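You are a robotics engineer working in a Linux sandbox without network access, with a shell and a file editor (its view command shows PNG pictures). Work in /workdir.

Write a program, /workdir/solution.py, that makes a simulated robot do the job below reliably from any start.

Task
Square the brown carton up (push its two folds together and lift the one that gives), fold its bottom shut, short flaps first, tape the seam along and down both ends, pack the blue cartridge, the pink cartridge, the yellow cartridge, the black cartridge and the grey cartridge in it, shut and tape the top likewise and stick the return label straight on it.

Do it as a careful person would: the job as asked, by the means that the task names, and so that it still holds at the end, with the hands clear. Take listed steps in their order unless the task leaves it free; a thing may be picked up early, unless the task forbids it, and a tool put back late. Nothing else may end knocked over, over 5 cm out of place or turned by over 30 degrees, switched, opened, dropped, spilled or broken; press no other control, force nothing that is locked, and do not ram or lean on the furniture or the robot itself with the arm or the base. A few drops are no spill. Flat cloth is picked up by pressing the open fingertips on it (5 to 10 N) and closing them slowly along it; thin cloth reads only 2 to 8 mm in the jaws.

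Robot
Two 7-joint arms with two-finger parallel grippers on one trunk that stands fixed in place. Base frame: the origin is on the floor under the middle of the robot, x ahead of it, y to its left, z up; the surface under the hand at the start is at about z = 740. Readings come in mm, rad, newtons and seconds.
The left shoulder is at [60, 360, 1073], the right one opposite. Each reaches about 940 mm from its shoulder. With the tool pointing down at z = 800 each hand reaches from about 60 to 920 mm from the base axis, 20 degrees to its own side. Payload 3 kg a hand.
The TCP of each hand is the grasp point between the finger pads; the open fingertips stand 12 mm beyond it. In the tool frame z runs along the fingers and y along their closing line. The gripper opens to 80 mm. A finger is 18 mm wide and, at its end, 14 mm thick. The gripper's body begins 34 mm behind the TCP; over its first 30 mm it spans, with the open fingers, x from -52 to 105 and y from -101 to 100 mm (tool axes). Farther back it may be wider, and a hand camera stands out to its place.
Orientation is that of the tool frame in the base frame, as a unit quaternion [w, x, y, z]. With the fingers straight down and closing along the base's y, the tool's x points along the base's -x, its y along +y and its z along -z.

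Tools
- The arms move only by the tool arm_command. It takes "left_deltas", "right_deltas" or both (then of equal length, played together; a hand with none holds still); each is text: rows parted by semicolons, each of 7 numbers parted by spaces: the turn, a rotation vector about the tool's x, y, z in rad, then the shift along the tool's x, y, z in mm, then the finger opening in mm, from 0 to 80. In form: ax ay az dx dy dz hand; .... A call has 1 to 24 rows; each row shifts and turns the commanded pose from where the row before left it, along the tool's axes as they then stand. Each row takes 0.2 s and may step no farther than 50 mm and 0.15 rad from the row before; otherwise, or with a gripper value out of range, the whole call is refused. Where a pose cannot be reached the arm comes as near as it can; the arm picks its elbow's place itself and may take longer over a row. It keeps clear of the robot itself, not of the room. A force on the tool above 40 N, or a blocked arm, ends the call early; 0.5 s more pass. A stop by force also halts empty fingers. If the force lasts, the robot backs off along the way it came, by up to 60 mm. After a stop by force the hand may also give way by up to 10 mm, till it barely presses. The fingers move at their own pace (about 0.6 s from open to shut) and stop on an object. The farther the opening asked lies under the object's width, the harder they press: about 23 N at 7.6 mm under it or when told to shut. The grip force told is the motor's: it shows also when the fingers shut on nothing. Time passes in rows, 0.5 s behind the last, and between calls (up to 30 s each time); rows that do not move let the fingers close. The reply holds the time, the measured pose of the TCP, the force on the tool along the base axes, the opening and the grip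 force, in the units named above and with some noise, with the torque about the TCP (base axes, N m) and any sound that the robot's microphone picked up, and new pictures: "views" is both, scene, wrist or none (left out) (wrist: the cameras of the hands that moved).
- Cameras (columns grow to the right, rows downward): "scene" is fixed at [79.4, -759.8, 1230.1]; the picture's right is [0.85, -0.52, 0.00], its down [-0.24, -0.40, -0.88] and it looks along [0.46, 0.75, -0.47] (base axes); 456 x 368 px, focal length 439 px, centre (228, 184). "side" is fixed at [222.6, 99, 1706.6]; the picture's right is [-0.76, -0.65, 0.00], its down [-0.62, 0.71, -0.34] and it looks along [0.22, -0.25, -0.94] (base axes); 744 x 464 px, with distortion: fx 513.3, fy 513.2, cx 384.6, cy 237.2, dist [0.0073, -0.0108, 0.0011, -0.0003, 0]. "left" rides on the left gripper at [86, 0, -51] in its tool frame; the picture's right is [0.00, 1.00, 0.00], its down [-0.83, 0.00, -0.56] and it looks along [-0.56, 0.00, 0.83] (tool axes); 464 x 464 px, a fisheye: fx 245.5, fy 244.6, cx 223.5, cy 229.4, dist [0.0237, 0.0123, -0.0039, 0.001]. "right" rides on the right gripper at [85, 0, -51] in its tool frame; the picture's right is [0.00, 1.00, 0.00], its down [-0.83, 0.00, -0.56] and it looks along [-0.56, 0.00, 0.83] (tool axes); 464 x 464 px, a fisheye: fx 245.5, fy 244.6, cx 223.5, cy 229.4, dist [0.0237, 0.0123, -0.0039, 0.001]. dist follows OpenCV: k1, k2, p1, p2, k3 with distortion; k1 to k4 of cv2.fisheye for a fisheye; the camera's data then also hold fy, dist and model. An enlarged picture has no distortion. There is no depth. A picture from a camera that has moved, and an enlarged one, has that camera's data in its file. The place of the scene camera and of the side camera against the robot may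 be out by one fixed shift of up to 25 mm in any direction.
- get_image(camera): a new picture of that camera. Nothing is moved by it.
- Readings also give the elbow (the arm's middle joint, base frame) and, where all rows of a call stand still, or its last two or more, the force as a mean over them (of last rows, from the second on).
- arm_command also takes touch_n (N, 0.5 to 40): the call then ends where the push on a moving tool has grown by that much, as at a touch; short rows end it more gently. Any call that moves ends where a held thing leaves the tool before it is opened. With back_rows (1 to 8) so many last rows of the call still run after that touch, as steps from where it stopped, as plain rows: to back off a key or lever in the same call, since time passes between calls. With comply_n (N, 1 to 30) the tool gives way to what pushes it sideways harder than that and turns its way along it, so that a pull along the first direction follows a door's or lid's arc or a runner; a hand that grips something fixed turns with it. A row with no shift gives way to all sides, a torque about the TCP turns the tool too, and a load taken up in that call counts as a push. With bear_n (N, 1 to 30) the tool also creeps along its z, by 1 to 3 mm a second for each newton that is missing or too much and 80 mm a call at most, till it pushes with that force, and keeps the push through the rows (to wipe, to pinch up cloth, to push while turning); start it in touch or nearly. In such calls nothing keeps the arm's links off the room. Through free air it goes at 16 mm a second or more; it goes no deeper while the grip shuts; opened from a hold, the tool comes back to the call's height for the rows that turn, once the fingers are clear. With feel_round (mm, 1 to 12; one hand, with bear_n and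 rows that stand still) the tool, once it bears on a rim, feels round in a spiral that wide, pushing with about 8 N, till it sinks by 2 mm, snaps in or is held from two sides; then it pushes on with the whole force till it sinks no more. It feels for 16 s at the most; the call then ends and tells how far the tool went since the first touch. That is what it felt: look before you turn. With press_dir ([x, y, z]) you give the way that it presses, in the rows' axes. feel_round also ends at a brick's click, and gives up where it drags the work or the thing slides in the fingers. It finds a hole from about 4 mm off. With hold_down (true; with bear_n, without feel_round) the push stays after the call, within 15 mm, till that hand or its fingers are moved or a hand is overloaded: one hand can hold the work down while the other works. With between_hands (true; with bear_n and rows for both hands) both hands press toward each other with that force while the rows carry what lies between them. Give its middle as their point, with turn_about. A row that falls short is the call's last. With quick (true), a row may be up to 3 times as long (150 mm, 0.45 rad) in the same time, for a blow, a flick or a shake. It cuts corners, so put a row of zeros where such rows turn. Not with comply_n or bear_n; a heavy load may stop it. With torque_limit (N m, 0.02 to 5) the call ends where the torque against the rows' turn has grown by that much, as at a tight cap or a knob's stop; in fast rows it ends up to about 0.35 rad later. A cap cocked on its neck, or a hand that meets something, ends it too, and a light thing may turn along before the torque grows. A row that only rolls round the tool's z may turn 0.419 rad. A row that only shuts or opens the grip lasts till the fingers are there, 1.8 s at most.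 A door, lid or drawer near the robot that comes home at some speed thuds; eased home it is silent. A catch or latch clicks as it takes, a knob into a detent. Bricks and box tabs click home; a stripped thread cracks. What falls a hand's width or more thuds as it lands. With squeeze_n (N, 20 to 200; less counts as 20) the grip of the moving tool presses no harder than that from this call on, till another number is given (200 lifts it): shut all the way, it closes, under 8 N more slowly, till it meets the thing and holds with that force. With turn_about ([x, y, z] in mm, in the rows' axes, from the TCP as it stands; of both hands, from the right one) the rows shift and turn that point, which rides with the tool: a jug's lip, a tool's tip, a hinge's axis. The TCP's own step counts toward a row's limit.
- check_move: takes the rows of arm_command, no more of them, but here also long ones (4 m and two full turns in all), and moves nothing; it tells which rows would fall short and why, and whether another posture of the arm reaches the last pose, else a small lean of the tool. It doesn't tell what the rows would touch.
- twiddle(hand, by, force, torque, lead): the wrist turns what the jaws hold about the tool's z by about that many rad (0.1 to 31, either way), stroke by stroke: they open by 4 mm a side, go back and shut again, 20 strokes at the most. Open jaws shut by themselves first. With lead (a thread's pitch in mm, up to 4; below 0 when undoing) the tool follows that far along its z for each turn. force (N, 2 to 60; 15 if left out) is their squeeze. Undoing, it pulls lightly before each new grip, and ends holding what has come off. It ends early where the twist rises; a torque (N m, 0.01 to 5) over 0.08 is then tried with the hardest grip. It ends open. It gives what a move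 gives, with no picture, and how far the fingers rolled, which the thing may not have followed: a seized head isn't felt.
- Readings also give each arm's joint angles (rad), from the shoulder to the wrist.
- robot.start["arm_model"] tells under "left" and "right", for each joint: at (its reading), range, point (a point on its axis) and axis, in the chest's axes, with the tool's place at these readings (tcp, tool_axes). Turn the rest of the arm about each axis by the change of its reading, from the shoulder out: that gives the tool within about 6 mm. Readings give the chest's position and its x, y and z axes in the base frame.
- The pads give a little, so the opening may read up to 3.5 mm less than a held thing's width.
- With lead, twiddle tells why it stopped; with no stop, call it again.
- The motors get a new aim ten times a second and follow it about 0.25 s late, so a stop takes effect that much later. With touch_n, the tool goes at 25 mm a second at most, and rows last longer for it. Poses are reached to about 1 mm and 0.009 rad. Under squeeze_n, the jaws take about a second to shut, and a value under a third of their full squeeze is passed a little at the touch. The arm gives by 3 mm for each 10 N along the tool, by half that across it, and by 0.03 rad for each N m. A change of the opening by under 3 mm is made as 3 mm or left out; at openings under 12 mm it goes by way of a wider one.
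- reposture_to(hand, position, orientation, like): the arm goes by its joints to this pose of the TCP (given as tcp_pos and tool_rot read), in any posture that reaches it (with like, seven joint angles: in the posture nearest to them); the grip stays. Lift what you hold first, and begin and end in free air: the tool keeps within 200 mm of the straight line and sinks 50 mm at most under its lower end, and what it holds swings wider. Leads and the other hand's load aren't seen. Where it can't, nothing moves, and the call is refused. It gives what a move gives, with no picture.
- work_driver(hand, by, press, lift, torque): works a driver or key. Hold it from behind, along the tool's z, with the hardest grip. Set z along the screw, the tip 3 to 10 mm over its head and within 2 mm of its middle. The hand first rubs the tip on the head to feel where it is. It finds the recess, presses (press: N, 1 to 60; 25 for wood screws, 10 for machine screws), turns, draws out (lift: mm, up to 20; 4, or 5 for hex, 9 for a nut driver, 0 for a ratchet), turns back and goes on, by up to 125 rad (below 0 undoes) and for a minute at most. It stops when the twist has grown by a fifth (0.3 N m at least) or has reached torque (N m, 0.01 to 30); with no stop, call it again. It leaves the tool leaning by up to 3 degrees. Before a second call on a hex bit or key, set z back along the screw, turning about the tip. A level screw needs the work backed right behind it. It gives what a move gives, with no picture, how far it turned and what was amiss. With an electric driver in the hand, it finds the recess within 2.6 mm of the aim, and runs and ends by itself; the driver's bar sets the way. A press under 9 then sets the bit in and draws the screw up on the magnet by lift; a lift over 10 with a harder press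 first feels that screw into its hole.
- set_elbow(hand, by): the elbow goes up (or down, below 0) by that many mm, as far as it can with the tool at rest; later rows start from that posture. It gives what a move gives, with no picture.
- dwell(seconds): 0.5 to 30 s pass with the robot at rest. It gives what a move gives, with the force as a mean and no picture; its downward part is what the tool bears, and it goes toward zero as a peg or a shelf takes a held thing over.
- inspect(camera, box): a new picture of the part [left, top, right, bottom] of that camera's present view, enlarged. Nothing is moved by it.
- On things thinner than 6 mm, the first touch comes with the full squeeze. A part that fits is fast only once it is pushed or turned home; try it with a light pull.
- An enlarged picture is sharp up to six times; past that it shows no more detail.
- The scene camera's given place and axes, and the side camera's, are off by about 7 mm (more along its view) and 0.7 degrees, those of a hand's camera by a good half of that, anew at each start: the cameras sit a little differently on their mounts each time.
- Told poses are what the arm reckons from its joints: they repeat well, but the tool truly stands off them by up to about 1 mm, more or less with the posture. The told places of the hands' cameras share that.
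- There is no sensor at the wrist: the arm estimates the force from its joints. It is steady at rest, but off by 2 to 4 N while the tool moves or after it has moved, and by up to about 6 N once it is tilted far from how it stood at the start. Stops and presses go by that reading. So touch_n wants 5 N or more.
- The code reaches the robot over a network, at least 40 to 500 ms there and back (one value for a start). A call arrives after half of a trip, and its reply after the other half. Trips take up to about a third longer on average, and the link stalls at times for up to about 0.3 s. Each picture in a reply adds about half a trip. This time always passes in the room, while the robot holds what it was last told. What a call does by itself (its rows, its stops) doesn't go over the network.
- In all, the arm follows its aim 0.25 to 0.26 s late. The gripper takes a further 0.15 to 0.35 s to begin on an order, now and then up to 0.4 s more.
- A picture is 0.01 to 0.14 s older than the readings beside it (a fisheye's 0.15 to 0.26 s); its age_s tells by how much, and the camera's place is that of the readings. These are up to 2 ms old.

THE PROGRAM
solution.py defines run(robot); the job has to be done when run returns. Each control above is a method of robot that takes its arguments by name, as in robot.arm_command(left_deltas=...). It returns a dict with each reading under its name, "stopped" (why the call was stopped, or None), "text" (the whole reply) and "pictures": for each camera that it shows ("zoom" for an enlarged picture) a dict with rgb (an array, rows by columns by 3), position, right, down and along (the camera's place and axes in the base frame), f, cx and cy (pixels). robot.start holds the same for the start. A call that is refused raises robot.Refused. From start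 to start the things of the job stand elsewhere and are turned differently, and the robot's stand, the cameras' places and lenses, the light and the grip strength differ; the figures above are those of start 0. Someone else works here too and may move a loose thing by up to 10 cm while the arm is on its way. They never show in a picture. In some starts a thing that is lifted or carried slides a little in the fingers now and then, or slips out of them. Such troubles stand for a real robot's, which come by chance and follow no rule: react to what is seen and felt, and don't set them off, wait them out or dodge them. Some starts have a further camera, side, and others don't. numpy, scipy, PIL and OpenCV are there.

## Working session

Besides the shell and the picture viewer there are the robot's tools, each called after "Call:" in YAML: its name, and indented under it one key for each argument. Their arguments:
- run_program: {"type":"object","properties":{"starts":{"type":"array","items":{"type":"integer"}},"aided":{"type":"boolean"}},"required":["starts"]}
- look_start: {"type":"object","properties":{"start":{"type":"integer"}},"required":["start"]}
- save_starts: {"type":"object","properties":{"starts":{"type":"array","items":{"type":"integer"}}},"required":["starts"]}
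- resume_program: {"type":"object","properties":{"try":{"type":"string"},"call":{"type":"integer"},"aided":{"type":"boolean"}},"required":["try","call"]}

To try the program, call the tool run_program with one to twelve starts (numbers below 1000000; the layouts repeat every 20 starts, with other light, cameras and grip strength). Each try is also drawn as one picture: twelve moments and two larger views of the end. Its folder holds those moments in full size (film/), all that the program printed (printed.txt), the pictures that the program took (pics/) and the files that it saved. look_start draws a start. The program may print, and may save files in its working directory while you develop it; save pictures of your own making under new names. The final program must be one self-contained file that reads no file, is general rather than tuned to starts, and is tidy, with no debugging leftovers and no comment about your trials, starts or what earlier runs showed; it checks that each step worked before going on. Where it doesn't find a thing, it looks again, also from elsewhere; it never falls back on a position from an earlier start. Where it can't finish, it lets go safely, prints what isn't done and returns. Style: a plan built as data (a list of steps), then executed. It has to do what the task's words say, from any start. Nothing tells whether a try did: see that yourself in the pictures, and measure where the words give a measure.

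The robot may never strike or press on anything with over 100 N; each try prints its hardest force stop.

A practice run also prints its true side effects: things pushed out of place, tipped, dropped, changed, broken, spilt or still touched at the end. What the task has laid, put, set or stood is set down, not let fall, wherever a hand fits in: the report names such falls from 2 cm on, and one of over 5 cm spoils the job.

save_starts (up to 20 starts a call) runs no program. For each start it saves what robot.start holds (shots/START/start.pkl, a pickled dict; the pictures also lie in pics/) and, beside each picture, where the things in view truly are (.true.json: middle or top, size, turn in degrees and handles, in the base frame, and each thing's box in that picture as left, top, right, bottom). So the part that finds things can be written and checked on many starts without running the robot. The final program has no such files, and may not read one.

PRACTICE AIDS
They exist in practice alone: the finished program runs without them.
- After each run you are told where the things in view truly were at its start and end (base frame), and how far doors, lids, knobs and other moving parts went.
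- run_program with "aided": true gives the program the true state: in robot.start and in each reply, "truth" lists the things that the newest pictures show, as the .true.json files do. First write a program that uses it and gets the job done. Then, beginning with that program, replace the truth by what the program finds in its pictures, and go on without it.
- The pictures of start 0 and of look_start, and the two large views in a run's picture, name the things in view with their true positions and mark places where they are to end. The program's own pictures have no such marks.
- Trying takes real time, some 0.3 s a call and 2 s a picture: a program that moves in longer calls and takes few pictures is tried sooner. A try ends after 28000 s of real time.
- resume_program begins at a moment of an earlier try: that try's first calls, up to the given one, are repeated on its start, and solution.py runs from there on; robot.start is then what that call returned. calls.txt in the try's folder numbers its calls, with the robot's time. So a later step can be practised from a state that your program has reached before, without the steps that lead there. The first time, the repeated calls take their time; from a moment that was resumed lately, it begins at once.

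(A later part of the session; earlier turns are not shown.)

Call:
run_program:
  starts: [17,45,34,44,47,50,51,52,55,56,58,59]
  aided: true

```text
start 17: the program ran to its end; ended at 1564 s after 638 calls; force stops 0; side effects: none; picture: runs/103_start17/film.png
truly, at the start (base frame, mm): brown carton middle [551.0, -167.0, 742.0], turned -103.0 degrees; blue cartridge middle [482.0, 30.0, 764.0], turned -83.0 degrees; brown carton inside top [508.0, -157.0, 818.0], turned -103.0 degrees; pink cartridge middle [537.0, 35.0, 764.0], turned -88.0 degrees; yellow cartridge middle [593.0, 40.0, 764.0], turned -84.0 degrees; black cartridge middle [649.0, 45.0, 764.0], turned -82.0 degrees; grey cartridge middle [705.0, 50.0, 764.0], turned -87.0 degrees; return label middle [532.0, 188.0, 815.0], turned -90.0 degrees; label feeder middle [565.0, 188.0, 777.0], turned -90.0 degrees; brown carton back wall middle [516.0, -313.0, 751.0], turned to 178.0 degrees (shut 90.0, open 0.0); brown carton back bottom flap middle [430.0, -292.0, 751.0], turned to 0.0 degrees (shut 90.0, open 0.0); brown carton back top flap middle [603.0, -334.0, 751.0], turned to 0.0 degrees (shut 90.0, open 0.0); brown carton left wall middle [559.0, -133.0, 748.0], turned to 2.0 degrees (shut 90.0, open 0.0); brown carton right bottom flap middle [426.0, -327.0, 744.0], turned to -0.0 degrees (shut 90.0, open 0.0); brown carton front bottom flap middle [465.0, -147.0, 742.0], turned to 0.0 degrees (shut 90.0, open 0.0); brown carton left bottom flap middle [477.0, -113.0, 748.0], turned to 0.0 degrees (shut 90.0, open 0.0)
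truly, at the end (base frame, mm): brown carton middle [558.0, -287.0, 792.0], turned -108.0 degrees; blue cartridge middle [428.0, -249.0, 767.0], turned 72.0 degrees; pink cartridge middle [541.0, -285.0, 767.0], turned 73.0 degrees; yellow cartridge middle [519.0, -278.0, 767.0], turned 73.0 degrees; black cartridge middle [495.0, -271.0, 767.0], turned 73.0 degrees; grey cartridge middle [472.0, -264.0, 767.0], turned 73.0 degrees; return label middle [445.0, -244.0, 845.0], turned 163.0 degrees; green tape gun middle [531.0, -560.0, 769.0], turned -3.0 degrees; label feeder middle [565.0, 188.0, 777.0], turned -90.0 degrees; brown carton right top flap middle [461.0, -335.0, 839.0], turned to 89.9 degrees (shut 90.0, open 0.0); brown carton right wall middle [450.0, -372.0, 792.0], turned to 88.2 degrees (shut 90.0, open 0.0); green two-by-four brick middle [651.0, 600.0, 752.0], turned 91.0 degrees; blue two-by-two brick middle [711.0, 583.0, 752.0], turned -92.0 degrees
truly, parts that move: brown carton back wall turns from 90 (shut) to 0 (open) degrees: 178 at the start, 45 to 178 on the way, 91.8 at the end; brown carton back bottom flap turns from 90 (shut) to 0 (open) degrees: 0 at the start, -2 to 90.3 on the way, 90 at the end; brown carton back top flap turns from 90 (shut) to 0 (open) degrees: 0 at the start, -133.4 to 90.3 on the way, 90.2 at the end; brown carton left wall turns from 90 (shut) to 0 (open) degrees: 2 at the start, 2 to 97.6 on the way, 88.2 at the end; brown carton right bottom flap turns from 90 (shut) to 0 (open) degrees: -0 at the start, -0 to 153.1 on the way, 89.7 at the end; brown carton front bottom flap turns from 90 (shut) to 0 (open) degrees: 0 at the start, 0 to 90.3 on the way, 90 at the end; brown carton left bottom flap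 turns from 90 (shut) to 0 (open) degrees: 0 at the start, 0 to 146.7 on the way, 89.7 at the end; brown carton front top flap turns from 90 (shut) to 0 (open) degrees: 0 at the start, -149.8 to 90.3 on the way, 90 at the end
0] g9.8  
   627 r [ 460 -197  865] F[-1  0  0] g9.8  
   628 r [ 460 -196  868] F[-1  1  0] g39.8  
   629 r [ 441 -259  861] F[-1  1  0] g39.8  
   630 r [ 434 -280  865] F[0 1 0] g39.8  
   631 r [ 434 -280 1071] F[0 2 1] g39.8  
   632 r [ 476 -254 1070] F[0 1 0] g39.8 RP 
   633 r [ 476 -255  994] F[0 1 0] g79.8  
    634 label (446 -245 -107) err 0.9 0.9 -0.2
#26 finish @634 t1558
   635 r [ 476 -256 1070] F[0 1 0] g79.8  
   636 r [ 399 -650 1090] F[ 0  1 -1] g79.8 RP 
LEFT 0
                                                                                                                                                                                                                                                                                                                                                                                                                                                                                                                                                                                                                                                                                                                                                                                                                                                                                                                                                                                                                                                                                                                                                                                                                                                                                                                                                                                                                                                                                                                                                                                                                                                                                                                                                      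                                                                                                                                                                                                                                                                                                                          
END t1563

start 45: the program ran to its end; ended at 1394 s after 654 calls; force stops 0; side effects: none; picture: runs/103_start45/film.png
truly, at the start (base frame, mm): brown carton middle [534.0, -313.0, 742.0], turned -93.0 degrees; blue cartridge middle [394.0, -69.0, 764.0], turned -87.0 degrees; brown carton inside top [489.0, -310.0, 818.0], turned -93.0 degrees; pink cartridge middle [450.0, -69.0, 764.0], turned -92.0 degrees; yellow cartridge middle [506.0, -68.0, 764.0], turned -88.0 degrees; black cartridge middle [562.0, -67.0, 764.0], turned -86.0 degrees; grey cartridge middle [618.0, -66.0, 764.0], turned -91.0 degrees; return label middle [452.0, 93.0, 815.0], turned -101.0 degrees; label feeder middle [485.0, 87.0, 777.0], turned -101.0 degrees; brown carton left wall middle [536.0, -278.0, 748.0], turned to 2.0 degrees (shut 90.0, open 0.0); brown carton left bottom flap middle [451.0, -273.0, 748.0], turned to 0.0 degrees (shut 90.0, open 0.0); cartridge tray middle [506.0, -68.0, 747.0], turned -89.0 degrees; brown carton front bottom flap middle [445.0, -308.0, 742.0], turned to 0.0 degrees (shut 90.0, open 0.0); brown carton left top flap middle [620.0, -283.0, 748.0], turned to 0.0 degrees (shut 90.0, open 0.0); brown carton front top flap middle [622.0, -318.0, 742.0], turned to 0.0 degrees (shut 90.0, open 0.0); brown carton back wall middle [525.0, -463.0, 751.0], turned to 178.0 degrees (shut 90.0, open 0.0)
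truly, at the end (base frame, mm): brown carton middle [506.0, -396.0, 792.0], turned -114.0 degrees; blue cartridge middle [382.0, -345.0, 767.0], turned 65.0 degrees; brown carton inside top [436.0, -364.0, 748.0], turned -114.0 degrees; pink cartridge middle [491.0, -394.0, 767.0], turned 66.0 degrees; yellow cartridge middle [469.0, -384.0, 767.0], turned 66.0 degrees; black cartridge middle [447.0, -373.0, 767.0], turned 66.0 degrees; grey cartridge middle [426.0, -362.0, 767.0], turned 65.0 degrees; return label middle [398.0, -340.0, 845.0], turned 156.0 degrees; brown carton right top flap middle [405.0, -433.0, 839.0], turned to 90.9 degrees (shut 90.0, open 0.0); brown carton right wall middle [389.0, -468.0, 792.0], turned to 88.8 degrees (shut 90.0, open 0.0); green tape gun middle [511.0, -694.0, 769.0], turned -28.0 degrees; brown carton front top flap middle [471.0, -380.0, 843.0], turned to 90.1 degrees (shut 90.0, open 0.0); green two-by-four brick middle [601.0, 500.0, 752.0], turned 91.0 degrees; brown carton back top flap middle [400.0, -351.0, 843.0], turned to 90.3 degrees (shut 90.0, open 0.0); blue two-by-two brick middle [661.0, 483.0, 752.0], turned -92.0 degrees; black two-by-four building plate middle [733.0, 469.0, 745.0], turned -89.0 degrees
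truly, parts that move: brown carton left wall turns from 90 (shut) to 0 (open) degrees: 2 at the start, 2 to 135 on the way, 88.8 at the end; brown carton left bottom flap turns from 90 (shut) to 0 (open) degrees: 0 at the start, 0 to 147 on the way, 89.7 at the end; brown carton front bottom flap turns from 90 (shut) to 0 (open) degrees: 0 at the start, 0 to 90.3 on the way, 90 at the end; brown carton left top flap turns from 90 (shut) to 0 (open) degrees: 0 at the start, 0 to 150.2 on the way, 90.8 at the end; brown carton front top flap turns from 90 (shut) to 0 (open) degrees: 0 at the start, -136.8 to 90.4 on the way, 90.1 at the end; brown carton back wall turns from 90 (shut) to 0 (open) degrees: 178 at the start, 45 to 178 on the way, 91.2 at the end; brown carton back bottom flap turns from 90 (shut) to 0 (open) degrees: 0 at the start, -2.1 to 90.3 on the way, 90 at the end; brown carton back top flap turns from 90 (shut) to 0 (open) degrees: 0 at the start, -142.4 to 90.4 on the way, 90.3 at the end
2 -354  861] F[-1  0 -2] g40.5  
   640 r [ 382 -374  866] F[-2  1  0] g40.5  
   641 r [ 382 -374 1071] F[-1  0 -2] g40.5  
   642 r [ 429 -354 1070] F[-1 -1 -1] g40.5 RP 
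   643 r [ 429 -354  994] F[-1 -1  0] g79.9  
    644 label (398 -341 -114) err 0.5 0.6 -0.5
#26 finish @644 t1390
   645 r [ 430 -354 1070] F[ 0  0 -2] g79.9  
   646 r [ 400 -650 1090] F[-1  0 -1] g79.9 RP 
LEFT 0
                                                                                                                                                                                                                                                                                                                                                                                                                                                                                                                                                                                                                                                                                                                                                                                                                                                                                                                                                                                                                                                                                                                                                                                                                                                                                                                                                                                                                                                                                                                                                                                                                                                                                                                                                                                                                                                                                                                                                                                                                                                                                
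END t1394 [(4, 'the carton did not slide along'), (19, 'the left and the right hand fell short of its pose')]

start 34: the program ran to its end; ended at 1394 s after 623 calls; force stops 0; side effects: none; picture: runs/103_start34/film.png
truly, at the start (base frame, mm): brown carton middle [538.0, -163.0, 742.0], turned -88.0 degrees; blue cartridge middle [462.0, 34.0, 764.0], turned -87.0 degrees; brown carton inside top [493.0, -164.0, 818.0], turned -88.0 degrees; pink cartridge middle [518.0, 35.0, 764.0], turned -92.0 degrees; yellow cartridge middle [574.0, 36.0, 764.0], turned -88.0 degrees; black cartridge middle [630.0, 36.0, 764.0], turned -86.0 degrees; grey cartridge middle [686.0, 37.0, 764.0], turned -91.0 degrees; return label middle [570.0, 178.0, 815.0], turned -71.0 degrees; label feeder middle [601.0, 189.0, 777.0], turned -71.0 degrees; brown carton left wall middle [536.0, -127.0, 748.0], turned to 2.0 degrees (shut 90.0, open 0.0); brown carton left bottom flap middle [451.0, -131.0, 748.0], turned to 0.0 degrees (shut 90.0, open 0.0); brown carton back wall middle [544.0, -312.0, 751.0], turned to 178.0 degrees (shut 90.0, open 0.0); brown carton front bottom flap middle [449.0, -166.0, 742.0], turned to 0.0 degrees (shut 90.0, open 0.0); brown carton back bottom flap middle [455.0, -316.0, 751.0], turned to 0.0 degrees (shut 90.0, open 0.0); brown carton left top flap middle [621.0, -124.0, 748.0], turned to 0.0 degrees (shut 90.0, open 0.0); brown carton front top flap middle [626.0, -159.0, 742.0], turned to 0.0 degrees (shut 90.0, open 0.0)
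truly, at the end (base frame, mm): brown carton middle [557.0, -282.0, 792.0], turned -107.0 degrees; blue cartridge middle [427.0, -246.0, 767.0], turned 72.0 degrees; brown carton inside top [484.0, -259.0, 748.0], turned -107.0 degrees; pink cartridge middle [542.0, -281.0, 767.0], turned 73.0 degrees; yellow cartridge middle [519.0, -273.0, 767.0], turned 73.0 degrees; black cartridge middle [495.0, -267.0, 767.0], turned 73.0 degrees; grey cartridge middle [472.0, -258.0, 767.0], turned 72.0 degrees; return label middle [444.0, -240.0, 845.0], turned 163.0 degrees; green tape gun middle [543.0, -570.0, 769.0], turned 23.0 degrees; label feeder middle [601.0, 189.0, 777.0], turned -71.0 degrees; brown carton right top flap middle [460.0, -331.0, 839.0], turned to 89.9 degrees (shut 90.0, open 0.0); brown carton right wall middle [450.0, -368.0, 792.0], turned to 88.3 degrees (shut 90.0, open 0.0); green two-by-four brick middle [651.0, 600.0, 752.0], turned 91.0 degrees; blue two-by-two brick middle [711.0, 583.0, 752.0], turned -92.0 degrees
truly, parts that move: brown carton left wall turns from 90 (shut) to 0 (open) degrees: 2 at the start, 2 to 98.7 on the way, 88.3 at the end; brown carton left bottom flap turns from 90 (shut) to 0 (open) degrees: 0 at the start, 0 to 147.5 on the way, 89.7 at the end; brown carton back wall turns from 90 (shut) to 0 (open) degrees: 178 at the start, 45 to 178 on the way, 91.7 at the end; brown carton front bottom flap turns from 90 (shut) to 0 (open) degrees: 0 at the start, 0 to 90.3 on the way, 90 at the end; brown carton back bottom flap turns from 90 (shut) to 0 (open) degrees: 0 at the start, -2 to 90.3 on the way, 90 at the end; brown carton left top flap turns from 90 (shut) to 0 (open) degrees: 0 at the start, 0 to 148.7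 on the way, 89.9 at the end; brown carton front top flap turns from 90 (shut) to 0 (open) degrees: 0 at the start, -145 to 90.3 on the way, 90.1 at the end; brown carton back top flap turns from 90 (shut) to 0 (open) degrees: 0 at the start, -135 to 90.3 on the way, 90.2 at the end
92  869] F[ 2 -1 -1] g40.6  
   615 r [ 439 -254  861] F[2 1 0] g40.6  
   616 r [ 433 -276  866] F[ 1 -1 -1] g40.6  
   617 r [ 432 -276 1071] F[ 2  0 -1] g40.6  
   618 r [ 476 -250 1070] F[ 1 -1 -3] g40.6 RP 
   619 r [ 476 -250  994] F[ 1 -1 -1] g80.0  
    620 label (445 -240 -108) err -0.2 0.9 -0.8
#26 finish @620 t1389
   621 r [ 476 -250 1070] F[ 2 -2 -3] g80.0  
   622 r [ 399 -650 1090] F[ 2  0 -2] g80.0 RP 
LEFT 0
                                                                                                                                                                                                                                                                                                                                                                                                                                                                                                                                                                                                                                                                                                                                                                                                                                                                                                                                                                                                                                                                                                                                                                                                                                                                                                                                                                                                                                                                                                                                                                                                                                                                                                                                                       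                                                                                                                                                                                                                                                                                                                         
END t1393 [(7, 'stopped in row 9 (right hand): the held thing left')]

start 44: the program ran to its end; ended at 1213 s after 605 calls; force stops 0; side effects: none; picture: runs/103_start44/film.png
truly, at the start (base frame, mm): brown carton middle [569.0, -168.0, 742.0], turned -92.0 degrees; blue cartridge middle [461.0, 77.0, 764.0], turned -91.0 degrees; brown carton inside top [524.0, -167.0, 818.0], turned -92.0 degrees; pink cartridge middle [516.0, 75.0, 764.0], turned -96.0 degrees; yellow cartridge middle [572.0, 72.0, 764.0], turned -92.0 degrees; black cartridge middle [628.0, 70.0, 764.0], turned -90.0 degrees; grey cartridge middle [684.0, 67.0, 764.0], turned -95.0 degrees; return label middle [536.0, 235.0, 815.0], turned -96.0 degrees; label feeder middle [569.0, 231.0, 777.0], turned -96.0 degrees; brown carton back wall middle [563.0, -318.0, 751.0], turned to 178.0 degrees (shut 90.0, open 0.0); brown carton left wall middle [570.0, -133.0, 748.0], turned to 2.0 degrees (shut 90.0, open 0.0); cartridge tray middle [572.0, 72.0, 747.0], turned -93.0 degrees; brown carton back bottom flap middle [474.0, -315.0, 751.0], turned to 0.0 degrees (shut 90.0, open 0.0); brown carton front bottom flap middle [480.0, -165.0, 742.0], turned to 0.0 degrees (shut 90.0, open 0.0); brown carton left bottom flap middle [485.0, -130.0, 748.0], turned to 0.0 degrees (shut 90.0, open 0.0); brown carton back top flap middle [652.0, -322.0, 751.0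], turned to 0.0 degrees (shut 90.0, open 0.0)
truly, at the end (base frame, mm): brown carton middle [524.0, -375.0, 792.0], turned -147.0 degrees; blue cartridge middle [451.0, -261.0, 767.0], turned -145.0 degrees; pink cartridge middle [509.0, -366.0, 766.0], turned -147.0 degrees; yellow cartridge middle [501.0, -343.0, 767.0], turned -147.0 degrees; black cartridge middle [482.0, -326.0, 766.0], turned -147.0 degrees; grey cartridge middle [467.0, -304.0, 766.0], turned -147.0 degrees; return label middle [536.0, 235.0, 815.0], turned -96.0 degrees; brown carton front top flap middle [514.0, -359.0, 876.0], turned to 29.7 degrees (shut 90.0, open 0.0); green tape gun middle [717.0, -501.0, 767.0], turned -93.0 degrees; brown carton right top flap middle [419.0, -351.0, 839.0], turned to 90.6 degrees (shut 90.0, open 0.0); brown carton left top flap middle [543.0, -271.0, 842.0], turned to 86.2 degrees (shut 90.0, open 0.0); brown carton front bottom flap middle [503.0, -343.0, 742.0], turned to 90.0 degrees (shut 90.0, open 0.0); brown carton back top flap middle [450.0, -266.0, 874.0], turned to 35.6 degrees (shut 90.0, open 0.0); brown carton right wall middle [387.0, -373.0, 792.0], turned to 88.9 degrees (shut 90.0, open 0.0); brown carton left wall middle [574.0, -250.0, 792.0], turned to 88.9 degrees (shut 90.0, open 0.0); brown carton right bottom flap middle [419.0, -351.0, 745.0], turned to 89.7 degrees (shut 90.0, open 0.0)
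truly, parts that move: brown carton back wall turns from 90 (shut) to 0 (open) degrees: 178 at the start, 45 to 178 on the way, 91.1 at the end; brown carton left wall turns from 90 (shut) to 0 (open) degrees: 2 at the start, 2 to 135 on the way, 88.9 at the end; brown carton back bottom flap turns from 90 (shut) to 0 (open) degrees: 0 at the start, -2 to 90.3 on the way, 90 at the end; brown carton front bottom flap turns from 90 (shut) to 0 (open) degrees: 0 at the start, -0.1 to 90.3 on the way, 90 at the end; brown carton left bottom flap turns from 90 (shut) to 0 (open) degrees: 0 at the start, 0 to 141.7 on the way, 89.7 at the end; brown carton back top flap turns from 90 (shut) to 0 (open) degrees: 0 at the start, -132.6 to 89 on the way, 35.6 at the end; brown carton front top flap turns from 90 (shut) to 0 (open) degrees: 0 at the start, -151 to 90 on the way, 29.7 at the end; brown carton left top flap turns from 90 (shut) to 0 (open) degrees: 0 at the start, 0 to 143.3 on the way, 86.2 at the end
([717.0, -501.0, 767.0])
    605 OVERTURNED NOT FOUND ([717.0, -501.0, 767.0])
FAILED 605 [('take_gun', 1552), ('pick_gun_up', 1534)]
the tape gun is not to be seen
                                                                                                                                                                                                                                                                                                                                                                                                                                                                                                                                                                                                                                                                                                                                                                                                                                                                                                                                                                                                                                                                                                                                                                                                                                                          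                                                                                                                                                                                                                                                                                                                                                                                                                                                                                                                                                                                                                                                                                                                                                                                                                      
END t1212 [(9, 'stopped (right hand): the held thing left the tool'), (9, 'the right hand fell short of its pose'), (9, 'stopped in row 16 (right hand): the held thing lef'), (9, 'the tape gun is not to be seen'), (20, 'the tape gun is not to be seen'), (20, 'the tape gun is not to be seen'), (20, 'the tape gun is not to be seen')]

start 47: the program ran to its end; ended at 1448 s after 603 calls; force stops 0; side effects: yellow cartridge was let fall 2 cm into its place; picture: runs/103_start47/film.png
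truly, at the start (base frame, mm): brown carton middle [558.0, -221.0, 742.0], turned -83.0 degrees; blue cartridge middle [457.0, 18.0, 764.0], turned -92.0 degrees; brown carton inside top [514.0, -226.0, 818.0], turned -83.0 degrees; pink cartridge middle [513.0, 14.0, 764.0], turned -97.0 degrees; yellow cartridge middle [569.0, 10.0, 764.0], turned -93.0 degrees; black cartridge middle [625.0, 7.0, 764.0], turned -91.0 degrees; grey cartridge middle [681.0, 3.0, 764.0], turned -96.0 degrees; return label middle [565.0, 171.0, 815.0], turned -87.0 degrees; brown carton back bottom flap middle [488.0, -380.0, 751.0], turned to 0.0 degrees (shut 90.0, open 0.0); brown carton back wall middle [576.0, -370.0, 751.0], turned to 178.0 degrees (shut 90.0, open 0.0); label feeder middle [598.0, 172.0, 777.0], turned -87.0 degrees; brown carton front bottom flap middle [470.0, -232.0, 742.0], turned to 0.0 degrees (shut 90.0, open 0.0); brown carton right bottom flap middle [496.0, -415.0, 744.0], turned to -0.0 degrees (shut 90.0, open 0.0); brown carton left bottom flap middle [469.0, -196.0, 748.0], turned to 0.0 degrees (shut 90.0, open 0.0); brown carton right wall middle [580.0, -405.0, 744.0], turned to 2.0 degrees (shut 90.0, open 0.0); brown carton left wall middle [554.0, -186.0, 748.0], turned to 2.0 degrees (shut 90.0, open 0.0)
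truly, at the end (base frame, mm): brown carton middle [554.0, -315.0, 792.0], turned -109.0 degrees; blue cartridge middle [425.0, -279.0, 767.0], turned 71.0 degrees; brown carton inside top [482.0, -290.0, 748.0], turned -109.0 degrees; pink cartridge middle [538.0, -314.0, 765.0], turned 71.0 degrees; yellow cartridge middle [515.0, -307.0, 765.0], turned 71.0 degrees; black cartridge middle [492.0, -300.0, 767.0], turned 70.0 degrees; grey cartridge middle [469.0, -291.0, 767.0], turned 70.0 degrees; return label middle [442.0, -272.0, 845.0], turned 161.0 degrees; green tape gun middle [540.0, -549.0, 769.0], turned -18.0 degrees; brown carton right top flap middle [455.0, -362.0, 839.0], turned to 89.9 degrees (shut 90.0, open 0.0); brown carton right wall middle [444.0, -399.0, 792.0], turned to 87.7 degrees (shut 90.0, open 0.0); label feeder middle [598.0, 172.0, 777.0], turned -87.0 degrees; green two-by-four brick middle [651.0, 600.0, 752.0], turned 91.0 degrees; brown carton front top flap middle [518.0, -303.0, 843.0], turned to 90.1 degrees (shut 90.0, open 0.0); brown carton back top flap middle [443.0, -283.0, 843.0], turned to 90.2 degrees (shut 90.0, open 0.0); blue two-by-two brick middle [711.0, 583.0, 752.0], turned -92.0 degrees
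truly, parts that move: brown carton back bottom flap turns from 90 (shut) to 0 (open) degrees: 0 at the start, -2 to 90.3 on the way, 90 at the end; brown carton back wall turns from 90 (shut) to 0 (open) degrees: 178 at the start, 45 to 178 on the way, 92.3 at the end; brown carton front bottom flap turns from 90 (shut) to 0 (open) degrees: 0 at the start, 0 to 90.3 on the way, 90 at the end; brown carton right bottom flap turns from 90 (shut) to 0 (open) degrees: -0 at the start, -0 to 149.4 on the way, 89.7 at the end; brown carton left bottom flap turns from 90 (shut) to 0 (open) degrees: 0 at the start, 0 to 147.8 on the way, 89.7 at the end; brown carton right wall turns from 90 (shut) to 0 (open) degrees: 2 at the start, 2 to 135 on the way, 87.7 at the end; brown carton left wall turns from 90 (shut) to 0 (open) degrees: 2 at the start, 2 to 97.6 on the way, 87.7 at the end; brown carton back top flap turns from 90 (shut) to 0 (open) degrees: 0 at the start, -144 to 90.3 on the way, 90.2 at the end
  592 r [ 458 -225  865] F[ 0 -3 -1] g9.4  
   593 r [ 459 -225  868] F[-1 -2  0] g40.5  
   594 r [ 437 -287  861] F[ 1 -1 -1] g40.5  
   595 r [ 430 -308  865] F[-3 -2 -1] g40.5  
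   596 r [ 430 -308 1070] F[-2 -1 -1] g40.5  
   597 r [ 473 -282 1070] F[ 1 -1  0] g40.5 RP 
   598 r [ 474 -282  994] F[0 0 0] g80.0  
    599 label (442 -273 -109) err 0.9 0.6 0.1
#26 finish @599 t1442
   600 r [ 474 -282 1070] F[ 2 -1 -1] g80.0  
   601 r [ 400 -649 1090] F[ 1 -3 -2] g80.0 RP 
LEFT 0
                                                                                                                                                                                                                                                                                                                                                                                                                                                                                                                                                                                                                                                                                                                                                                                                                                                                                                                                                                                                                                                                                                                                                                                                                                                                                                                                                                                                                                                                                                                                                                                                                                                                                                                                                                                                                                                                                                                                                                                                                                                                                
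END t1447

start 50: the program ran to its end; ended at 1364 s after 612 calls; force stops 0; side effects: yellow cartridge was let fall 2 cm into its place; picture: runs/103_start50/film.png
truly, at the start (base frame, mm): brown carton middle [413.0, -208.0, 742.0], turned -76.0 degrees; blue cartridge middle [320.0, 30.0, 764.0], turned -93.0 degrees; brown carton inside top [369.0, -218.0, 818.0], turned -76.0 degrees; pink cartridge middle [375.0, 26.0, 764.0], turned -98.0 degrees; yellow cartridge middle [431.0, 21.0, 764.0], turned -94.0 degrees; black cartridge middle [487.0, 17.0, 764.0], turned -92.0 degrees; grey cartridge middle [543.0, 12.0, 764.0], turned -97.0 degrees; return label middle [404.0, 202.0, 815.0], turned -100.0 degrees; carton leaflet middle [794.0, -246.0, 873.0], turned -89.0 degrees; label feeder middle [436.0, 197.0, 777.0], turned -100.0 degrees; brown carton back top flap middle [535.0, -332.0, 751.0], turned to 0.0 degrees (shut 90.0, open 0.0); brown carton right top flap middle [539.0, -367.0, 744.0], turned to -0.0 degrees (shut 90.0, open 0.0); brown carton front top flap middle [499.0, -186.0, 742.0], turned to 0.0 degrees (shut 90.0, open 0.0); brown carton left top flap middle [487.0, -153.0, 748.0], turned to 0.0 degrees (shut 90.0, open 0.0); brown carton back wall middle [448.0, -353.0, 751.0], turned to 178.0 degrees (shut 90.0, open 0.0); brown carton right wall middle [457.0, -388.0, 744.0], turned to 2.0 degrees (shut 90.0, open 0.0)
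truly, at the end (base frame, mm): brown carton middle [508.0, -307.0, 792.0], turned -110.0 degrees; blue cartridge middle [382.0, -260.0, 765.0], turned -110.0 degrees; brown carton inside top [436.0, -280.0, 748.0], turned -110.0 degrees; pink cartridge middle [491.0, -309.0, 766.0], turned -112.0 degrees; yellow cartridge middle [468.0, -301.0, 766.0], turned -112.0 degrees; black cartridge middle [449.0, -283.0, 767.0], turned -112.0 degrees; grey cartridge middle [422.0, -279.0, 767.0], turned -113.0 degrees; return label middle [397.0, -261.0, 845.0], turned 160.0 degrees; green tape gun middle [497.0, -587.0, 769.0], turned -1.0 degrees; label feeder middle [437.0, 197.0, 777.0], turned -100.0 degrees; brown carton right top flap middle [410.0, -351.0, 839.0], turned to 89.9 degrees (shut 90.0, open 0.0); brown carton right wall middle [397.0, -387.0, 792.0], turned to 88.5 degrees (shut 90.0, open 0.0); green two-by-four brick middle [551.0, 600.0, 752.0], turned 91.0 degrees; blue two-by-two brick middle [611.0, 583.0, 752.0], turned -92.0 degrees; black two-by-four building plate middle [682.0, 569.0, 745.0], turned -89.0 degrees; brown carton front top flap middle [473.0, -294.0, 843.0], turned to 90.0 degrees (shut 90.0, open 0.0)
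truly, parts that move: brown carton back top flap turns from 90 (shut) to 0 (open) degrees: 0 at the start, -134.8 to 90.3 on the way, 90.2 at the end; brown carton right top flap turns from 90 (shut) to 0 (open) degrees: -0 at the start, -0 to 146.9 on the way, 89.9 at the end; brown carton front top flap turns from 90 (shut) to 0 (open) degrees: 0 at the start, -145.6 to 90.3 on the way, 90 at the end; brown carton left top flap turns from 90 (shut) to 0 (open) degrees: 0 at the start, 0 to 149.1 on the way, 89.9 at the end; brown carton back wall turns from 90 (shut) to 0 (open) degrees: 178 at the start, 45.1 to 178 on the way, 91.5 at the end; brown carton right wall turns from 90 (shut) to 0 (open) degrees: 2 at the start, 2 to 134.9 on the way, 88.5 at the end; brown carton left wall turns from 90 (shut) to 0 (open) degrees: 2 at the start, 2 to 134.9 on the way, 88.5 at the end; brown carton right bottom flap turns from 90 (shut) to 0 (open) degrees: -0 at the start, -0 to 147.5 on the way, 89.7 at the end
 868] F[-3  0 -1] g40.2  
   605 r [ 392 -276  861] F[-1  2  0] g40.2  
   606 r [ 384 -296  866] F[-3  2 -2] g40.2  
   607 r [ 384 -296 1071] F[-1 -1 -1] g40.2  
   608 r [ 429 -272 1070] F[-2  0  4] g40.2 RP 
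   609 r [ 429 -271  994] F[-1  1  3] g79.9  
    610 label (398 -261 -110) err -0.8 1.0 0.1
#26 finish @610 t1359
   611 r [ 429 -271 1070] F[-2 -1  1] g79.9  
   612 r [ 400 -650 1090] F[-1  1  1] g79.9 RP 
LEFT 0
                                                                                                                                                                                                                                                                                                                                                                                                                                                                                                                                                                                                                                                                                                                                                                                                                                                                                                                                                                                                                                                                                                                                                                                                                                                                                                                                                                                                                                                                                                                                                                                                                                                                                                                                                                                                                                                                                                                                                                                                                                                                                
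END t1363 [(13, 'stopped in row 5 (left hand): the held thing left ')]

start 51: the program ran to its end; ended at 1294 s after 607 calls; force stops 0; side effects: none; picture: runs/103_start51/film.png
truly, at the start (base frame, mm): brown carton middle [449.0, -223.0, 742.0], turned -69.0 degrees; blue cartridge middle [376.0, -25.0, 764.0], turned -85.0 degrees; brown carton inside top [408.0, -239.0, 818.0], turned -69.0 degrees; pink cartridge middle [432.0, -22.0, 764.0], turned -90.0 degrees; yellow cartridge middle [488.0, -20.0, 764.0], turned -86.0 degrees; black cartridge middle [544.0, -17.0, 764.0], turned -84.0 degrees; grey cartridge middle [599.0, -15.0, 764.0], turned -89.0 degrees; return label middle [458.0, 146.0, 815.0], turned -95.0 degrees; label feeder middle [491.0, 143.0, 777.0], turned -95.0 degrees; brown carton back wall middle [504.0, -362.0, 751.0], turned to 178.0 degrees (shut 90.0, open 0.0); brown carton back bottom flap middle [421.0, -395.0, 751.0], turned to 0.0 degrees (shut 90.0, open 0.0); brown carton back top flap middle [587.0, -330.0, 751.0], turned to 0.0 degrees (shut 90.0, open 0.0); brown carton left wall middle [436.0, -190.0, 748.0], turned to 2.0 degrees (shut 90.0, open 0.0); brown carton right wall middle [517.0, -395.0, 744.0], turned to 2.0 degrees (shut 90.0, open 0.0); cartridge tray middle [488.0, -20.0, 747.0], turned -87.0 degrees; brown carton front bottom flap middle [367.0, -255.0, 742.0], turned to 0.0 degrees (shut 90.0, open 0.0)
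truly, at the end (base frame, mm): brown carton middle [508.0, -347.0, 792.0], turned -112.0 degrees; blue cartridge middle [385.0, -294.0, 766.0], turned 69.0 degrees; brown carton inside top [437.0, -318.0, 748.0], turned -112.0 degrees; pink cartridge middle [494.0, -345.0, 765.0], turned 68.0 degrees; yellow cartridge middle [471.0, -337.0, 765.0], turned 68.0 degrees; black cartridge middle [448.0, -329.0, 765.0], turned 69.0 degrees; grey cartridge middle [426.0, -318.0, 767.0], turned 69.0 degrees; return label middle [399.0, -297.0, 845.0], turned 158.0 degrees; green tape gun middle [502.0, -623.0, 769.0], turned -5.0 degrees; brown carton right top flap middle [407.0, -388.0, 838.0], turned to 91.1 degrees (shut 90.0, open 0.0); brown carton right wall middle [394.0, -424.0, 792.0], turned to 87.8 degrees (shut 90.0, open 0.0); green two-by-four brick middle [601.0, 550.0, 752.0], turned 91.0 degrees; label feeder middle [491.0, 143.0, 777.0], turned -96.0 degrees; blue two-by-two brick middle [661.0, 533.0, 752.0], turned -92.0 degrees; brown carton front top flap middle [473.0, -332.0, 843.0], turned to 90.1 degrees (shut 90.0, open 0.0); brown carton back top flap middle [399.0, -309.0, 843.0], turned to 90.2 degrees (shut 90.0, open 0.0)
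truly, parts that move: brown carton back wall turns from 90 (shut) to 0 (open) degrees: 178 at the start, 45.1 to 178 on the way, 92.2 at the end; brown carton back bottom flap turns from 90 (shut) to 0 (open) degrees: 0 at the start, -2 to 90.3 on the way, 90 at the end; brown carton back top flap turns from 90 (shut) to 0 (open) degrees: 0 at the start, -151.8 to 90.4 on the way, 90.2 at the end; brown carton left wall turns from 90 (shut) to 0 (open) degrees: 2 at the start, 2 to 97.8 on the way, 87.8 at the end; brown carton right wall turns from 90 (shut) to 0 (open) degrees: 2 at the start, 2 to 134.9 on the way, 87.8 at the end; brown carton front bottom flap turns from 90 (shut) to 0 (open) degrees: 0 at the start, 0 to 90.3 on the way, 90 at the end; brown carton front top flap turns from 90 (shut) to 0 (open) degrees: 0 at the start, -131.1 to 90.3 on the way, 90.1 at the end; brown carton left bottom flap turns from 90 (shut) to 0 (open) degrees: 0 at the start, 0 to 150 on the way, 89.7 at the end
2 1] g9.4  
   596 r [ 419 -250  865] F[1 0 0] g9.4  
   597 r [ 418 -250  869] F[1 1 0] g40.3  
   598 r [ 394 -311  862] F[1 1 1] g40.3  
   599 r [ 386 -331  865] F[1 0 0] g40.3  
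   600 r [ 386 -331 1071] F[1 0 2] g40.3  
   601 r [ 430 -308 1070] F[-1  2  1] g40.3 RP 
   602 r [ 430 -308  994] F[ 0  1 -1] g79.9  
    603 label (398 -297 -112) err 0.1 -0.5 -0.2
#26 finish @603 t1289
   604 r [ 430 -309 1070] F[ 0  0 -2] g79.9  
   605 r [ 400 -651 1090] F[1 0 0] g79.9 RP 
LEFT 0
                                                                                                                                                                                                                                                                                                                                                                                                                                                                                                                                                                                                                                                                                                                                                                                                                                                                                                                                                                                                                                                                                                                                                                                                                                                                                                                                                                                                                                                                                                                                                                                                                                                                                                                                                                                                                                                                                                                                                                                                                                                                                
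END t1293

start 52: the program ran to its end; ended at 1374 s after 610 calls; force stops 0; side effects: none; picture: runs/103_start52/film.png
truly, at the start (base frame, mm): brown carton middle [436.0, -182.0, 742.0], turned -87.0 degrees; blue cartridge middle [389.0, 5.0, 764.0], turned -86.0 degrees; brown carton inside top [392.0, -184.0, 818.0], turned -87.0 degrees; pink cartridge middle [445.0, 8.0, 764.0], turned -91.0 degrees; yellow cartridge middle [501.0, 10.0, 764.0], turned -87.0 degrees; black cartridge middle [557.0, 12.0, 764.0], turned -85.0 degrees; grey cartridge middle [613.0, 15.0, 764.0], turned -90.0 degrees; return label middle [470.0, 183.0, 815.0], turned -79.0 degrees; label feeder middle [503.0, 189.0, 777.0], turned -79.0 degrees; brown carton back wall middle [444.0, -331.0, 751.0], turned to 178.0 degrees (shut 90.0, open 0.0); brown carton back top flap middle [532.0, -327.0, 751.0], turned to 0.0 degrees (shut 90.0, open 0.0); brown carton back bottom flap middle [355.0, -336.0, 751.0], turned to 0.0 degrees (shut 90.0, open 0.0); brown carton left wall middle [435.0, -147.0, 748.0], turned to 2.0 degrees (shut 90.0, open 0.0); brown carton right wall middle [445.0, -367.0, 744.0], turned to 2.0 degrees (shut 90.0, open 0.0); brown carton front top flap middle [525.0, -177.0, 742.0], turned to 0.0 degrees (shut 90.0, open 0.0); brown carton front bottom flap middle [348.0, -186.0, 742.0], turned to 0.0 degrees (shut 90.0, open 0.0)
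truly, at the end (base frame, mm): brown carton middle [508.0, -317.0, 792.0], turned -111.0 degrees; blue cartridge middle [379.0, -274.0, 767.0], turned 69.0 degrees; brown carton inside top [436.0, -289.0, 748.0], turned -111.0 degrees; pink cartridge middle [491.0, -314.0, 767.0], turned 70.0 degrees; yellow cartridge middle [468.0, -306.0, 765.0], turned 70.0 degrees; black cartridge middle [446.0, -298.0, 767.0], turned 70.0 degrees; grey cartridge middle [423.0, -289.0, 767.0], turned 70.0 degrees; return label middle [397.0, -272.0, 845.0], turned 160.0 degrees; green tape gun middle [461.0, -618.0, 769.0], turned 12.0 degrees; label feeder middle [503.0, 189.0, 777.0], turned -79.0 degrees; brown carton right top flap middle [408.0, -360.0, 839.0], turned to 90.1 degrees (shut 90.0, open 0.0); brown carton right wall middle [396.0, -396.0, 792.0], turned to 88.4 degrees (shut 90.0, open 0.0); green two-by-four brick middle [551.0, 600.0, 752.0], turned 91.0 degrees; blue two-by-two brick middle [611.0, 583.0, 752.0], turned -92.0 degrees; brown carton front top flap middle [472.0, -303.0, 843.0], turned to 90.1 degrees (shut 90.0, open 0.0); black two-by-four building plate middle [682.0, 569.0, 745.0], turned -89.0 degrees
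truly, parts that move: brown carton back wall turns from 90 (shut) to 0 (open) degrees: 178 at the start, 45 to 178 on the way, 91.6 at the end; brown carton back top flap turns from 90 (shut) to 0 (open) degrees: 0 at the start, -138.9 to 90.3 on the way, 90.3 at the end; brown carton back bottom flap turns from 90 (shut) to 0 (open) degrees: 0 at the start, -2.1 to 90.3 on the way, 90 at the end; brown carton left wall turns from 90 (shut) to 0 (open) degrees: 2 at the start, 2 to 98.7 on the way, 88.4 at the end; brown carton right wall turns from 90 (shut) to 0 (open) degrees: 2 at the start, 2 to 135 on the way, 88.4 at the end; brown carton front top flap turns from 90 (shut) to 0 (open) degrees: 0 at the start, -141.3 to 90.3 on the way, 90.1 at the end; brown carton front bottom flap turns from 90 (shut) to 0 (open) degrees: 0 at the start, 0 to 90.3 on the way, 90 at the end; brown carton left top flap turns from 90 (shut) to 0 (open) degrees: 0 at the start, 0 to 145.9 on the way, 89.9 at the end
 599 r [ 414 -225  865] F[ 0  0 -1] g9.9  
   600 r [ 414 -224  868] F[ 1  0 -2] g40.0  
   601 r [ 392 -286  861] F[-2  2  0] g40.0  
   602 r [ 384 -307  865] F[1 0 0] g40.0  
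   603 r [ 384 -306 1071] F[-1  0 -1] g40.0  
   604 r [ 428 -281 1070] F[-2  0  0] g40.0 RP 
   605 r [ 428 -281  994] F[-1 -1  0] g80.1  
    606 label (397 -272 -110) err -0.1 0.2 0.1
#26 finish @606 t1369
   607 r [ 428 -281 1069] F[-1 -1  0] g80.1  
   608 r [ 400 -650 1090] F[ 0  0 -1] g80.1 RP 
LEFT 0
                                                                                                                                                                                                                                                                                                                                                                                                                                                                                                                                                                                                                                                                                                                                                                                                                                                                                                                                                                                                                                                                                                                                                                                                                                                                                                                                                                                                                                                                                                                                                                                                                                                                                                                                                                                                                                                                                                                                                                                                                                                                                
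END t1373

start 55: the program ran to its end; ended at 551 s after 302 calls; force stops 0; side effects: none; picture: runs/103_start55/film.png
truly, at the start (base frame, mm): brown carton middle [461.0, -229.0, 742.0], turned -107.0 degrees; blue cartridge middle [343.0, -17.0, 764.0], turned -88.0 degrees; brown carton inside top [419.0, -216.0, 818.0], turned -107.0 degrees; pink cartridge middle [399.0, -17.0, 764.0], turned -93.0 degrees; yellow cartridge middle [455.0, -17.0, 764.0], turned -89.0 degrees; black cartridge middle [511.0, -17.0, 764.0], turned -87.0 degrees; grey cartridge middle [567.0, -17.0, 764.0], turned -92.0 degrees; return label middle [408.0, 129.0, 815.0], turned -82.0 degrees; label feeder middle [441.0, 134.0, 777.0], turned -82.0 degrees; cartridge tray middle [455.0, -17.0, 747.0], turned -90.0 degrees; carton leaflet middle [809.0, -299.0, 873.0], turned -105.0 degrees; brown carton front top flap middle [546.0, -255.0, 742.0], turned to 0.0 degrees (shut 90.0, open 0.0); brown carton left top flap middle [553.0, -220.0, 748.0], turned to 0.0 degrees (shut 90.0, open 0.0); brown carton back top flap middle [502.0, -398.0, 751.0], turned to 0.0 degrees (shut 90.0, open 0.0); brown carton left wall middle [472.0, -195.0, 748.0], turned to 2.0 degrees (shut 90.0, open 0.0); brown carton back wall middle [417.0, -372.0, 751.0], turned to 178.0 degrees (shut 90.0, open 0.0)
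truly, at the end (base frame, mm): brown carton middle [395.0, -280.0, 866.0], turned -142.0 degrees; blue cartridge middle [343.0, -17.0, 764.0], turned -88.0 degrees; brown carton inside top [443.0, -341.0, 911.0], turned -142.0 degrees; pink cartridge middle [399.0, -17.0, 764.0], turned -93.0 degrees; yellow cartridge middle [455.0, -17.0, 764.0], turned -89.0 degrees; black cartridge middle [511.0, -17.0, 764.0], turned -87.0 degrees; grey cartridge middle [567.0, -17.0, 764.0], turned -92.0 degrees; return label middle [408.0, 129.0, 815.0], turned -82.0 degrees; brown carton right bottom flap middle [383.0, -388.0, 914.0], turned to 88.5 degrees (shut 90.0, open 0.0); brown carton back bottom flap middle [467.0, -380.0, 940.0], turned to 53.0 degrees (shut 90.0, open 0.0); brown carton right wall middle [352.0, -411.0, 866.0], turned to 88.1 degrees (shut 90.0, open 0.0); brown carton back wall middle [486.0, -404.0, 866.0], turned to 91.9 degrees (shut 90.0, open 0.0); green tape gun middle [598.0, -506.0, 789.0], turned -119.0 degrees; green two-by-four brick middle [551.0, 550.0, 752.0], turned 91.0 degrees; brown carton front bottom flap middle [414.0, -304.0, 940.0], turned to 52.7 degrees (shut 90.0, open 0.0); blue two-by-two brick middle [611.0, 533.0, 752.0], turned -92.0 degrees
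truly, parts that move: brown carton front top flap turns from 90 (shut) to 0 (open) degrees: 0 at the start, -1.4 to 0.8 on the way, 0.2 at the end; brown carton left top flap turns from 90 (shut) to 0 (open) degrees: 0 at the start, 0 to 0 on the way, 0 at the end; brown carton back top flap turns from 90 (shut) to 0 (open) degrees: 0 at the start, 0 to 3.6 on the way, 1.3 at the end; brown carton left wall turns from 90 (shut) to 0 (open) degrees: 2 at the start, 2 to 135 on the way, 88.1 at the end; brown carton back wall turns from 90 (shut) to 0 (open) degrees: 178 at the start, 45 to 178 on the way, 91.9 at the end; brown carton left bottom flap turns from 90 (shut) to 0 (open) degrees: 0 at the start, 0 to 152.4 on the way, 90.8 at the end; brown carton back bottom flap turns from 90 (shut) to 0 (open) degrees: 0 at the start, -2.1 to 90.3 on the way, 53 at the end; brown carton front bottom flap turns from 90 (shut) to 0 (open) degrees: 0 at the start, 0 to 90.3 on the way, 52.7 at the end
un NOT FOUND
    300 OVERTURNED NOT FOUND
FAILED 300 [('take_gun', 1552), ('pick_gun_up', 1534)]
Could not take the tape gun for the bottom: the tape gun is not to be seen
   301 r [ 455 -414 1069] F[-2  0  1] g80.0  
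   302 r [ 400 -650 1089] F[-1  2  0] g80.0 RP 
LEFT 20
                                                                                                                                                                                                                                                                                                                                                                                                                                                                                                                                                                                                                                                                                                                                                                                                                                                                                                                                                                                                                                                                                                                                                                                                                                                                                                                                                                                                                                                                                                                                                                                                                                                                                                                                                                                                                                                                                                                                                                                                                                                                                
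END t551 [(8, 'stopped in row 4 (right hand): the held thing left'), (7, 'the tape gun is not to be seen'), (7, 'the tape gun is not to be seen'), (7, 'the tape gun is not to be seen'), (7, 'the tape gun is not to be seen')]

start 56: the program ran to its end; ended at 1332 s after 602 calls; force stops 0; side effects: grey cartridge was let fall 2 cm into its place; picture: runs/103_start56/film.png
truly, at the start (base frame, mm): brown carton middle [679.0, -208.0, 742.0], turned -97.0 degrees; blue cartridge middle [549.0, 44.0, 764.0], turned -94.0 degrees; brown carton inside top [635.0, -202.0, 818.0], turned -97.0 degrees; pink cartridge middle [605.0, 39.0, 764.0], turned -99.0 degrees; yellow cartridge middle [660.0, 33.0, 764.0], turned -95.0 degrees; black cartridge middle [716.0, 28.0, 764.0], turned -93.0 degrees; grey cartridge middle [772.0, 22.0, 764.0], turned -98.0 degrees; return label middle [620.0, 196.0, 815.0], turned -99.0 degrees; brown carton back wall middle [661.0, -357.0, 751.0], turned to 178.0 degrees (shut 90.0, open 0.0); brown carton front bottom flap middle [591.0, -197.0, 742.0], turned to 0.0 degrees (shut 90.0, open 0.0); brown carton back bottom flap middle [573.0, -346.0, 751.0], turned to 0.0 degrees (shut 90.0, open 0.0); brown carton left wall middle [684.0, -173.0, 748.0], turned to 2.0 degrees (shut 90.0, open 0.0); brown carton left bottom flap middle [599.0, -163.0, 748.0], turned to 0.0 degrees (shut 90.0, open 0.0); label feeder middle [652.0, 190.0, 777.0], turned -99.0 degrees; brown carton right bottom flap middle [572.0, -381.0, 744.0], turned to -0.0 degrees (shut 90.0, open 0.0); brown carton front top flap middle [768.0, -219.0, 742.0], turned to 0.0 degrees (shut 90.0, open 0.0)
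truly, at the end (base frame, mm): brown carton middle [653.0, -290.0, 792.0], turned -105.0 degrees; blue cartridge middle [523.0, -253.0, 766.0], turned 75.0 degrees; brown carton inside top [579.0, -270.0, 748.0], turned -105.0 degrees; pink cartridge middle [637.0, -290.0, 767.0], turned 76.0 degrees; yellow cartridge middle [614.0, -282.0, 767.0], turned 76.0 degrees; black cartridge middle [591.0, -276.0, 767.0], turned 76.0 degrees; grey cartridge middle [568.0, -263.0, 766.0], turned 75.0 degrees; return label middle [538.0, -251.0, 845.0], turned 164.0 degrees; label feeder middle [653.0, 190.0, 777.0], turned -99.0 degrees; brown carton right top flap middle [557.0, -344.0, 839.0], turned to 90.7 degrees (shut 90.0, open 0.0); brown carton right wall middle [549.0, -381.0, 792.0], turned to 87.4 degrees (shut 90.0, open 0.0); green tape gun middle [678.0, -581.0, 769.0], turned 10.0 degrees
truly, parts that move: brown carton back wall turns from 90 (shut) to 0 (open) degrees: 178 at the start, 45.1 to 178 on the way, 92.6 at the end; brown carton front bottom flap turns from 90 (shut) to 0 (open) degrees: 0 at the start, 0 to 90.3 on the way, 90 at the end; brown carton back bottom flap turns from 90 (shut) to 0 (open) degrees: 0 at the start, -2 to 90.3 on the way, 90 at the end; brown carton left wall turns from 90 (shut) to 0 (open) degrees: 2 at the start, 2 to 96.5 on the way, 87.4 at the end; brown carton left bottom flap turns from 90 (shut) to 0 (open) degrees: 0 at the start, 0 to 146.9 on the way, 89.7 at the end; brown carton right bottom flap turns from 90 (shut) to 0 (open) degrees: -0 at the start, -0 to 151.4 on the way, 89.7 at the end; brown carton front top flap turns from 90 (shut) to 0 (open) degrees: 0 at the start, -138.5 to 90.3 on the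 way, 90.1 at the end; brown carton back top flap turns from 90 (shut) to 0 (open) degrees: 0 at the start, -139.9 to 90.3 on the way, 90.1 at the end
0.3  
   591 r [ 552 -202  866] F[ 2  1 -1] g10.3  
   592 r [ 552 -202  869] F[ 2  1 -1] g40.3  
   593 r [ 534 -265  862] F[2 1 0] g40.3  
   594 r [ 527 -286  866] F[ 1  1 -1] g40.3  
   595 r [ 528 -286 1071] F[ 2  2 -2] g40.3  
   596 r [ 570 -260 1070] F[2 0 0] g40.3 RP 
   597 r [ 570 -260  994] F[1 1 1] g80.1  
    598 label (539 -250 -106) err -1.2 0.3 0.2
#26 finish @598 t1328
   599 r [ 570 -260 1071] F[ 1  2 -1] g80.1  
   600 r [ 399 -651 1090] F[1 1 0] g80.1 RP 
LEFT 0
                                                                                                                                                                                                                                                                                                                                                                                                                                                                                                                                                                                                                                                                                                                                                                                                                                                                                                                                                                                                                                                                                                                                                                                                                                                                                                                                                                                                                                                                                                                                                                                                                                                                                                                                                                                                                                 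                                                                                                                                                                                                                                               
END t1332

start 58: the program ran to its end; ended at 1323 s after 588 calls; force stops 0; side effects: black cartridge was let fall 2 cm into its place; picture: runs/103_start58/film.png
truly, at the start (base frame, mm): brown carton middle [514.0, -165.0, 742.0], turned -112.0 degrees; blue cartridge middle [570.0, 42.0, 764.0], turned 90.0 degrees; brown carton inside top [473.0, -149.0, 818.0], turned -112.0 degrees; pink cartridge middle [514.0, 44.0, 764.0], turned 85.0 degrees; yellow cartridge middle [458.0, 46.0, 764.0], turned 89.0 degrees; black cartridge middle [402.0, 48.0, 764.0], turned 91.0 degrees; grey cartridge middle [346.0, 50.0, 764.0], turned 86.0 degrees; return label middle [513.0, 210.0, 815.0], turned -74.0 degrees; brown carton back top flap middle [542.0, -337.0, 751.0], turned to 0.0 degrees (shut 90.0, open 0.0); brown carton front top flap middle [597.0, -198.0, 742.0], turned to 0.0 degrees (shut 90.0, open 0.0); brown carton back wall middle [459.0, -305.0, 751.0], turned to 178.0 degrees (shut 90.0, open 0.0); brown carton left top flap middle [606.0, -164.0, 748.0], turned to 0.0 degrees (shut 90.0, open 0.0); carton leaflet middle [842.0, -234.0, 873.0], turned -103.0 degrees; label feeder middle [545.0, 219.0, 777.0], turned -74.0 degrees; brown carton left wall middle [527.0, -132.0, 748.0], turned to 2.0 degrees (shut 90.0, open 0.0); green tape gun middle [496.0, -515.0, 769.0], turned -7.0 degrees
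truly, at the end (base frame, mm): brown carton middle [510.0, -279.0, 792.0], turned -109.0 degrees; blue cartridge middle [378.0, -245.0, 765.0], turned 71.0 degrees; brown carton inside top [437.0, -255.0, 748.0], turned -109.0 degrees; pink cartridge middle [494.0, -278.0, 765.0], turned 71.0 degrees; yellow cartridge middle [472.0, -265.0, 767.0], turned 70.0 degrees; black cartridge middle [446.0, -265.0, 765.0], turned 70.0 degrees; grey cartridge middle [425.0, -251.0, 767.0], turned 70.0 degrees; return label middle [396.0, -237.0, 845.0], turned 162.0 degrees; label feeder middle [545.0, 219.0, 777.0], turned -74.0 degrees; green tape gun middle [497.0, -513.0, 769.0], turned -7.0 degrees; brown carton right top flap middle [411.0, -327.0, 839.0], turned to 90.8 degrees (shut 90.0, open 0.0); brown carton right wall middle [400.0, -364.0, 792.0], turned to 87.5 degrees (shut 90.0, open 0.0); green two-by-four brick middle [601.0, 650.0, 752.0], turned 91.0 degrees; blue two-by-two brick middle [661.0, 633.0, 752.0], turned -92.0 degrees
truly, parts that move: brown carton back top flap turns from 90 (shut) to 0 (open) degrees: 0 at the start, -130.9 to 90.3 on the way, 90.2 at the end; brown carton front top flap turns from 90 (shut) to 0 (open) degrees: 0 at the start, -152.9 to 90.3 on the way, 89.9 at the end; brown carton back wall turns from 90 (shut) to 0 (open) degrees: 178 at the start, 45 to 178 on the way, 92.5 at the end; brown carton left top flap turns from 90 (shut) to 0 (open) degrees: 0 at the start, 0 to 146.5 on the way, 89.9 at the end; brown carton left wall turns from 90 (shut) to 0 (open) degrees: 2 at the start, 2 to 135 on the way, 87.5 at the end; brown carton back bottom flap turns from 90 (shut) to 0 (open) degrees: 0 at the start,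 -2 to 90.3 on the way, 90 at the end; brown carton left bottom flap turns from 90 (shut) to 0 (open) degrees: 0 at the start, 0 to 147.1 on the way, 89.7 at the end; brown carton front bottom flap turns from 90 (shut) to 0 (open) degrees: 0 at the start, 0 to 90.3 on the way, 90 at the end
 579 r [ 412 -189  865] F[ 2 -3 -1] g9.4  
   580 r [ 411 -188  868] F[ 0 -3  0] g40.3  
   581 r [ 391 -251  861] F[ 0 -2  0] g40.3  
   582 r [ 385 -272  866] F[ 0 -2  0] g40.3  
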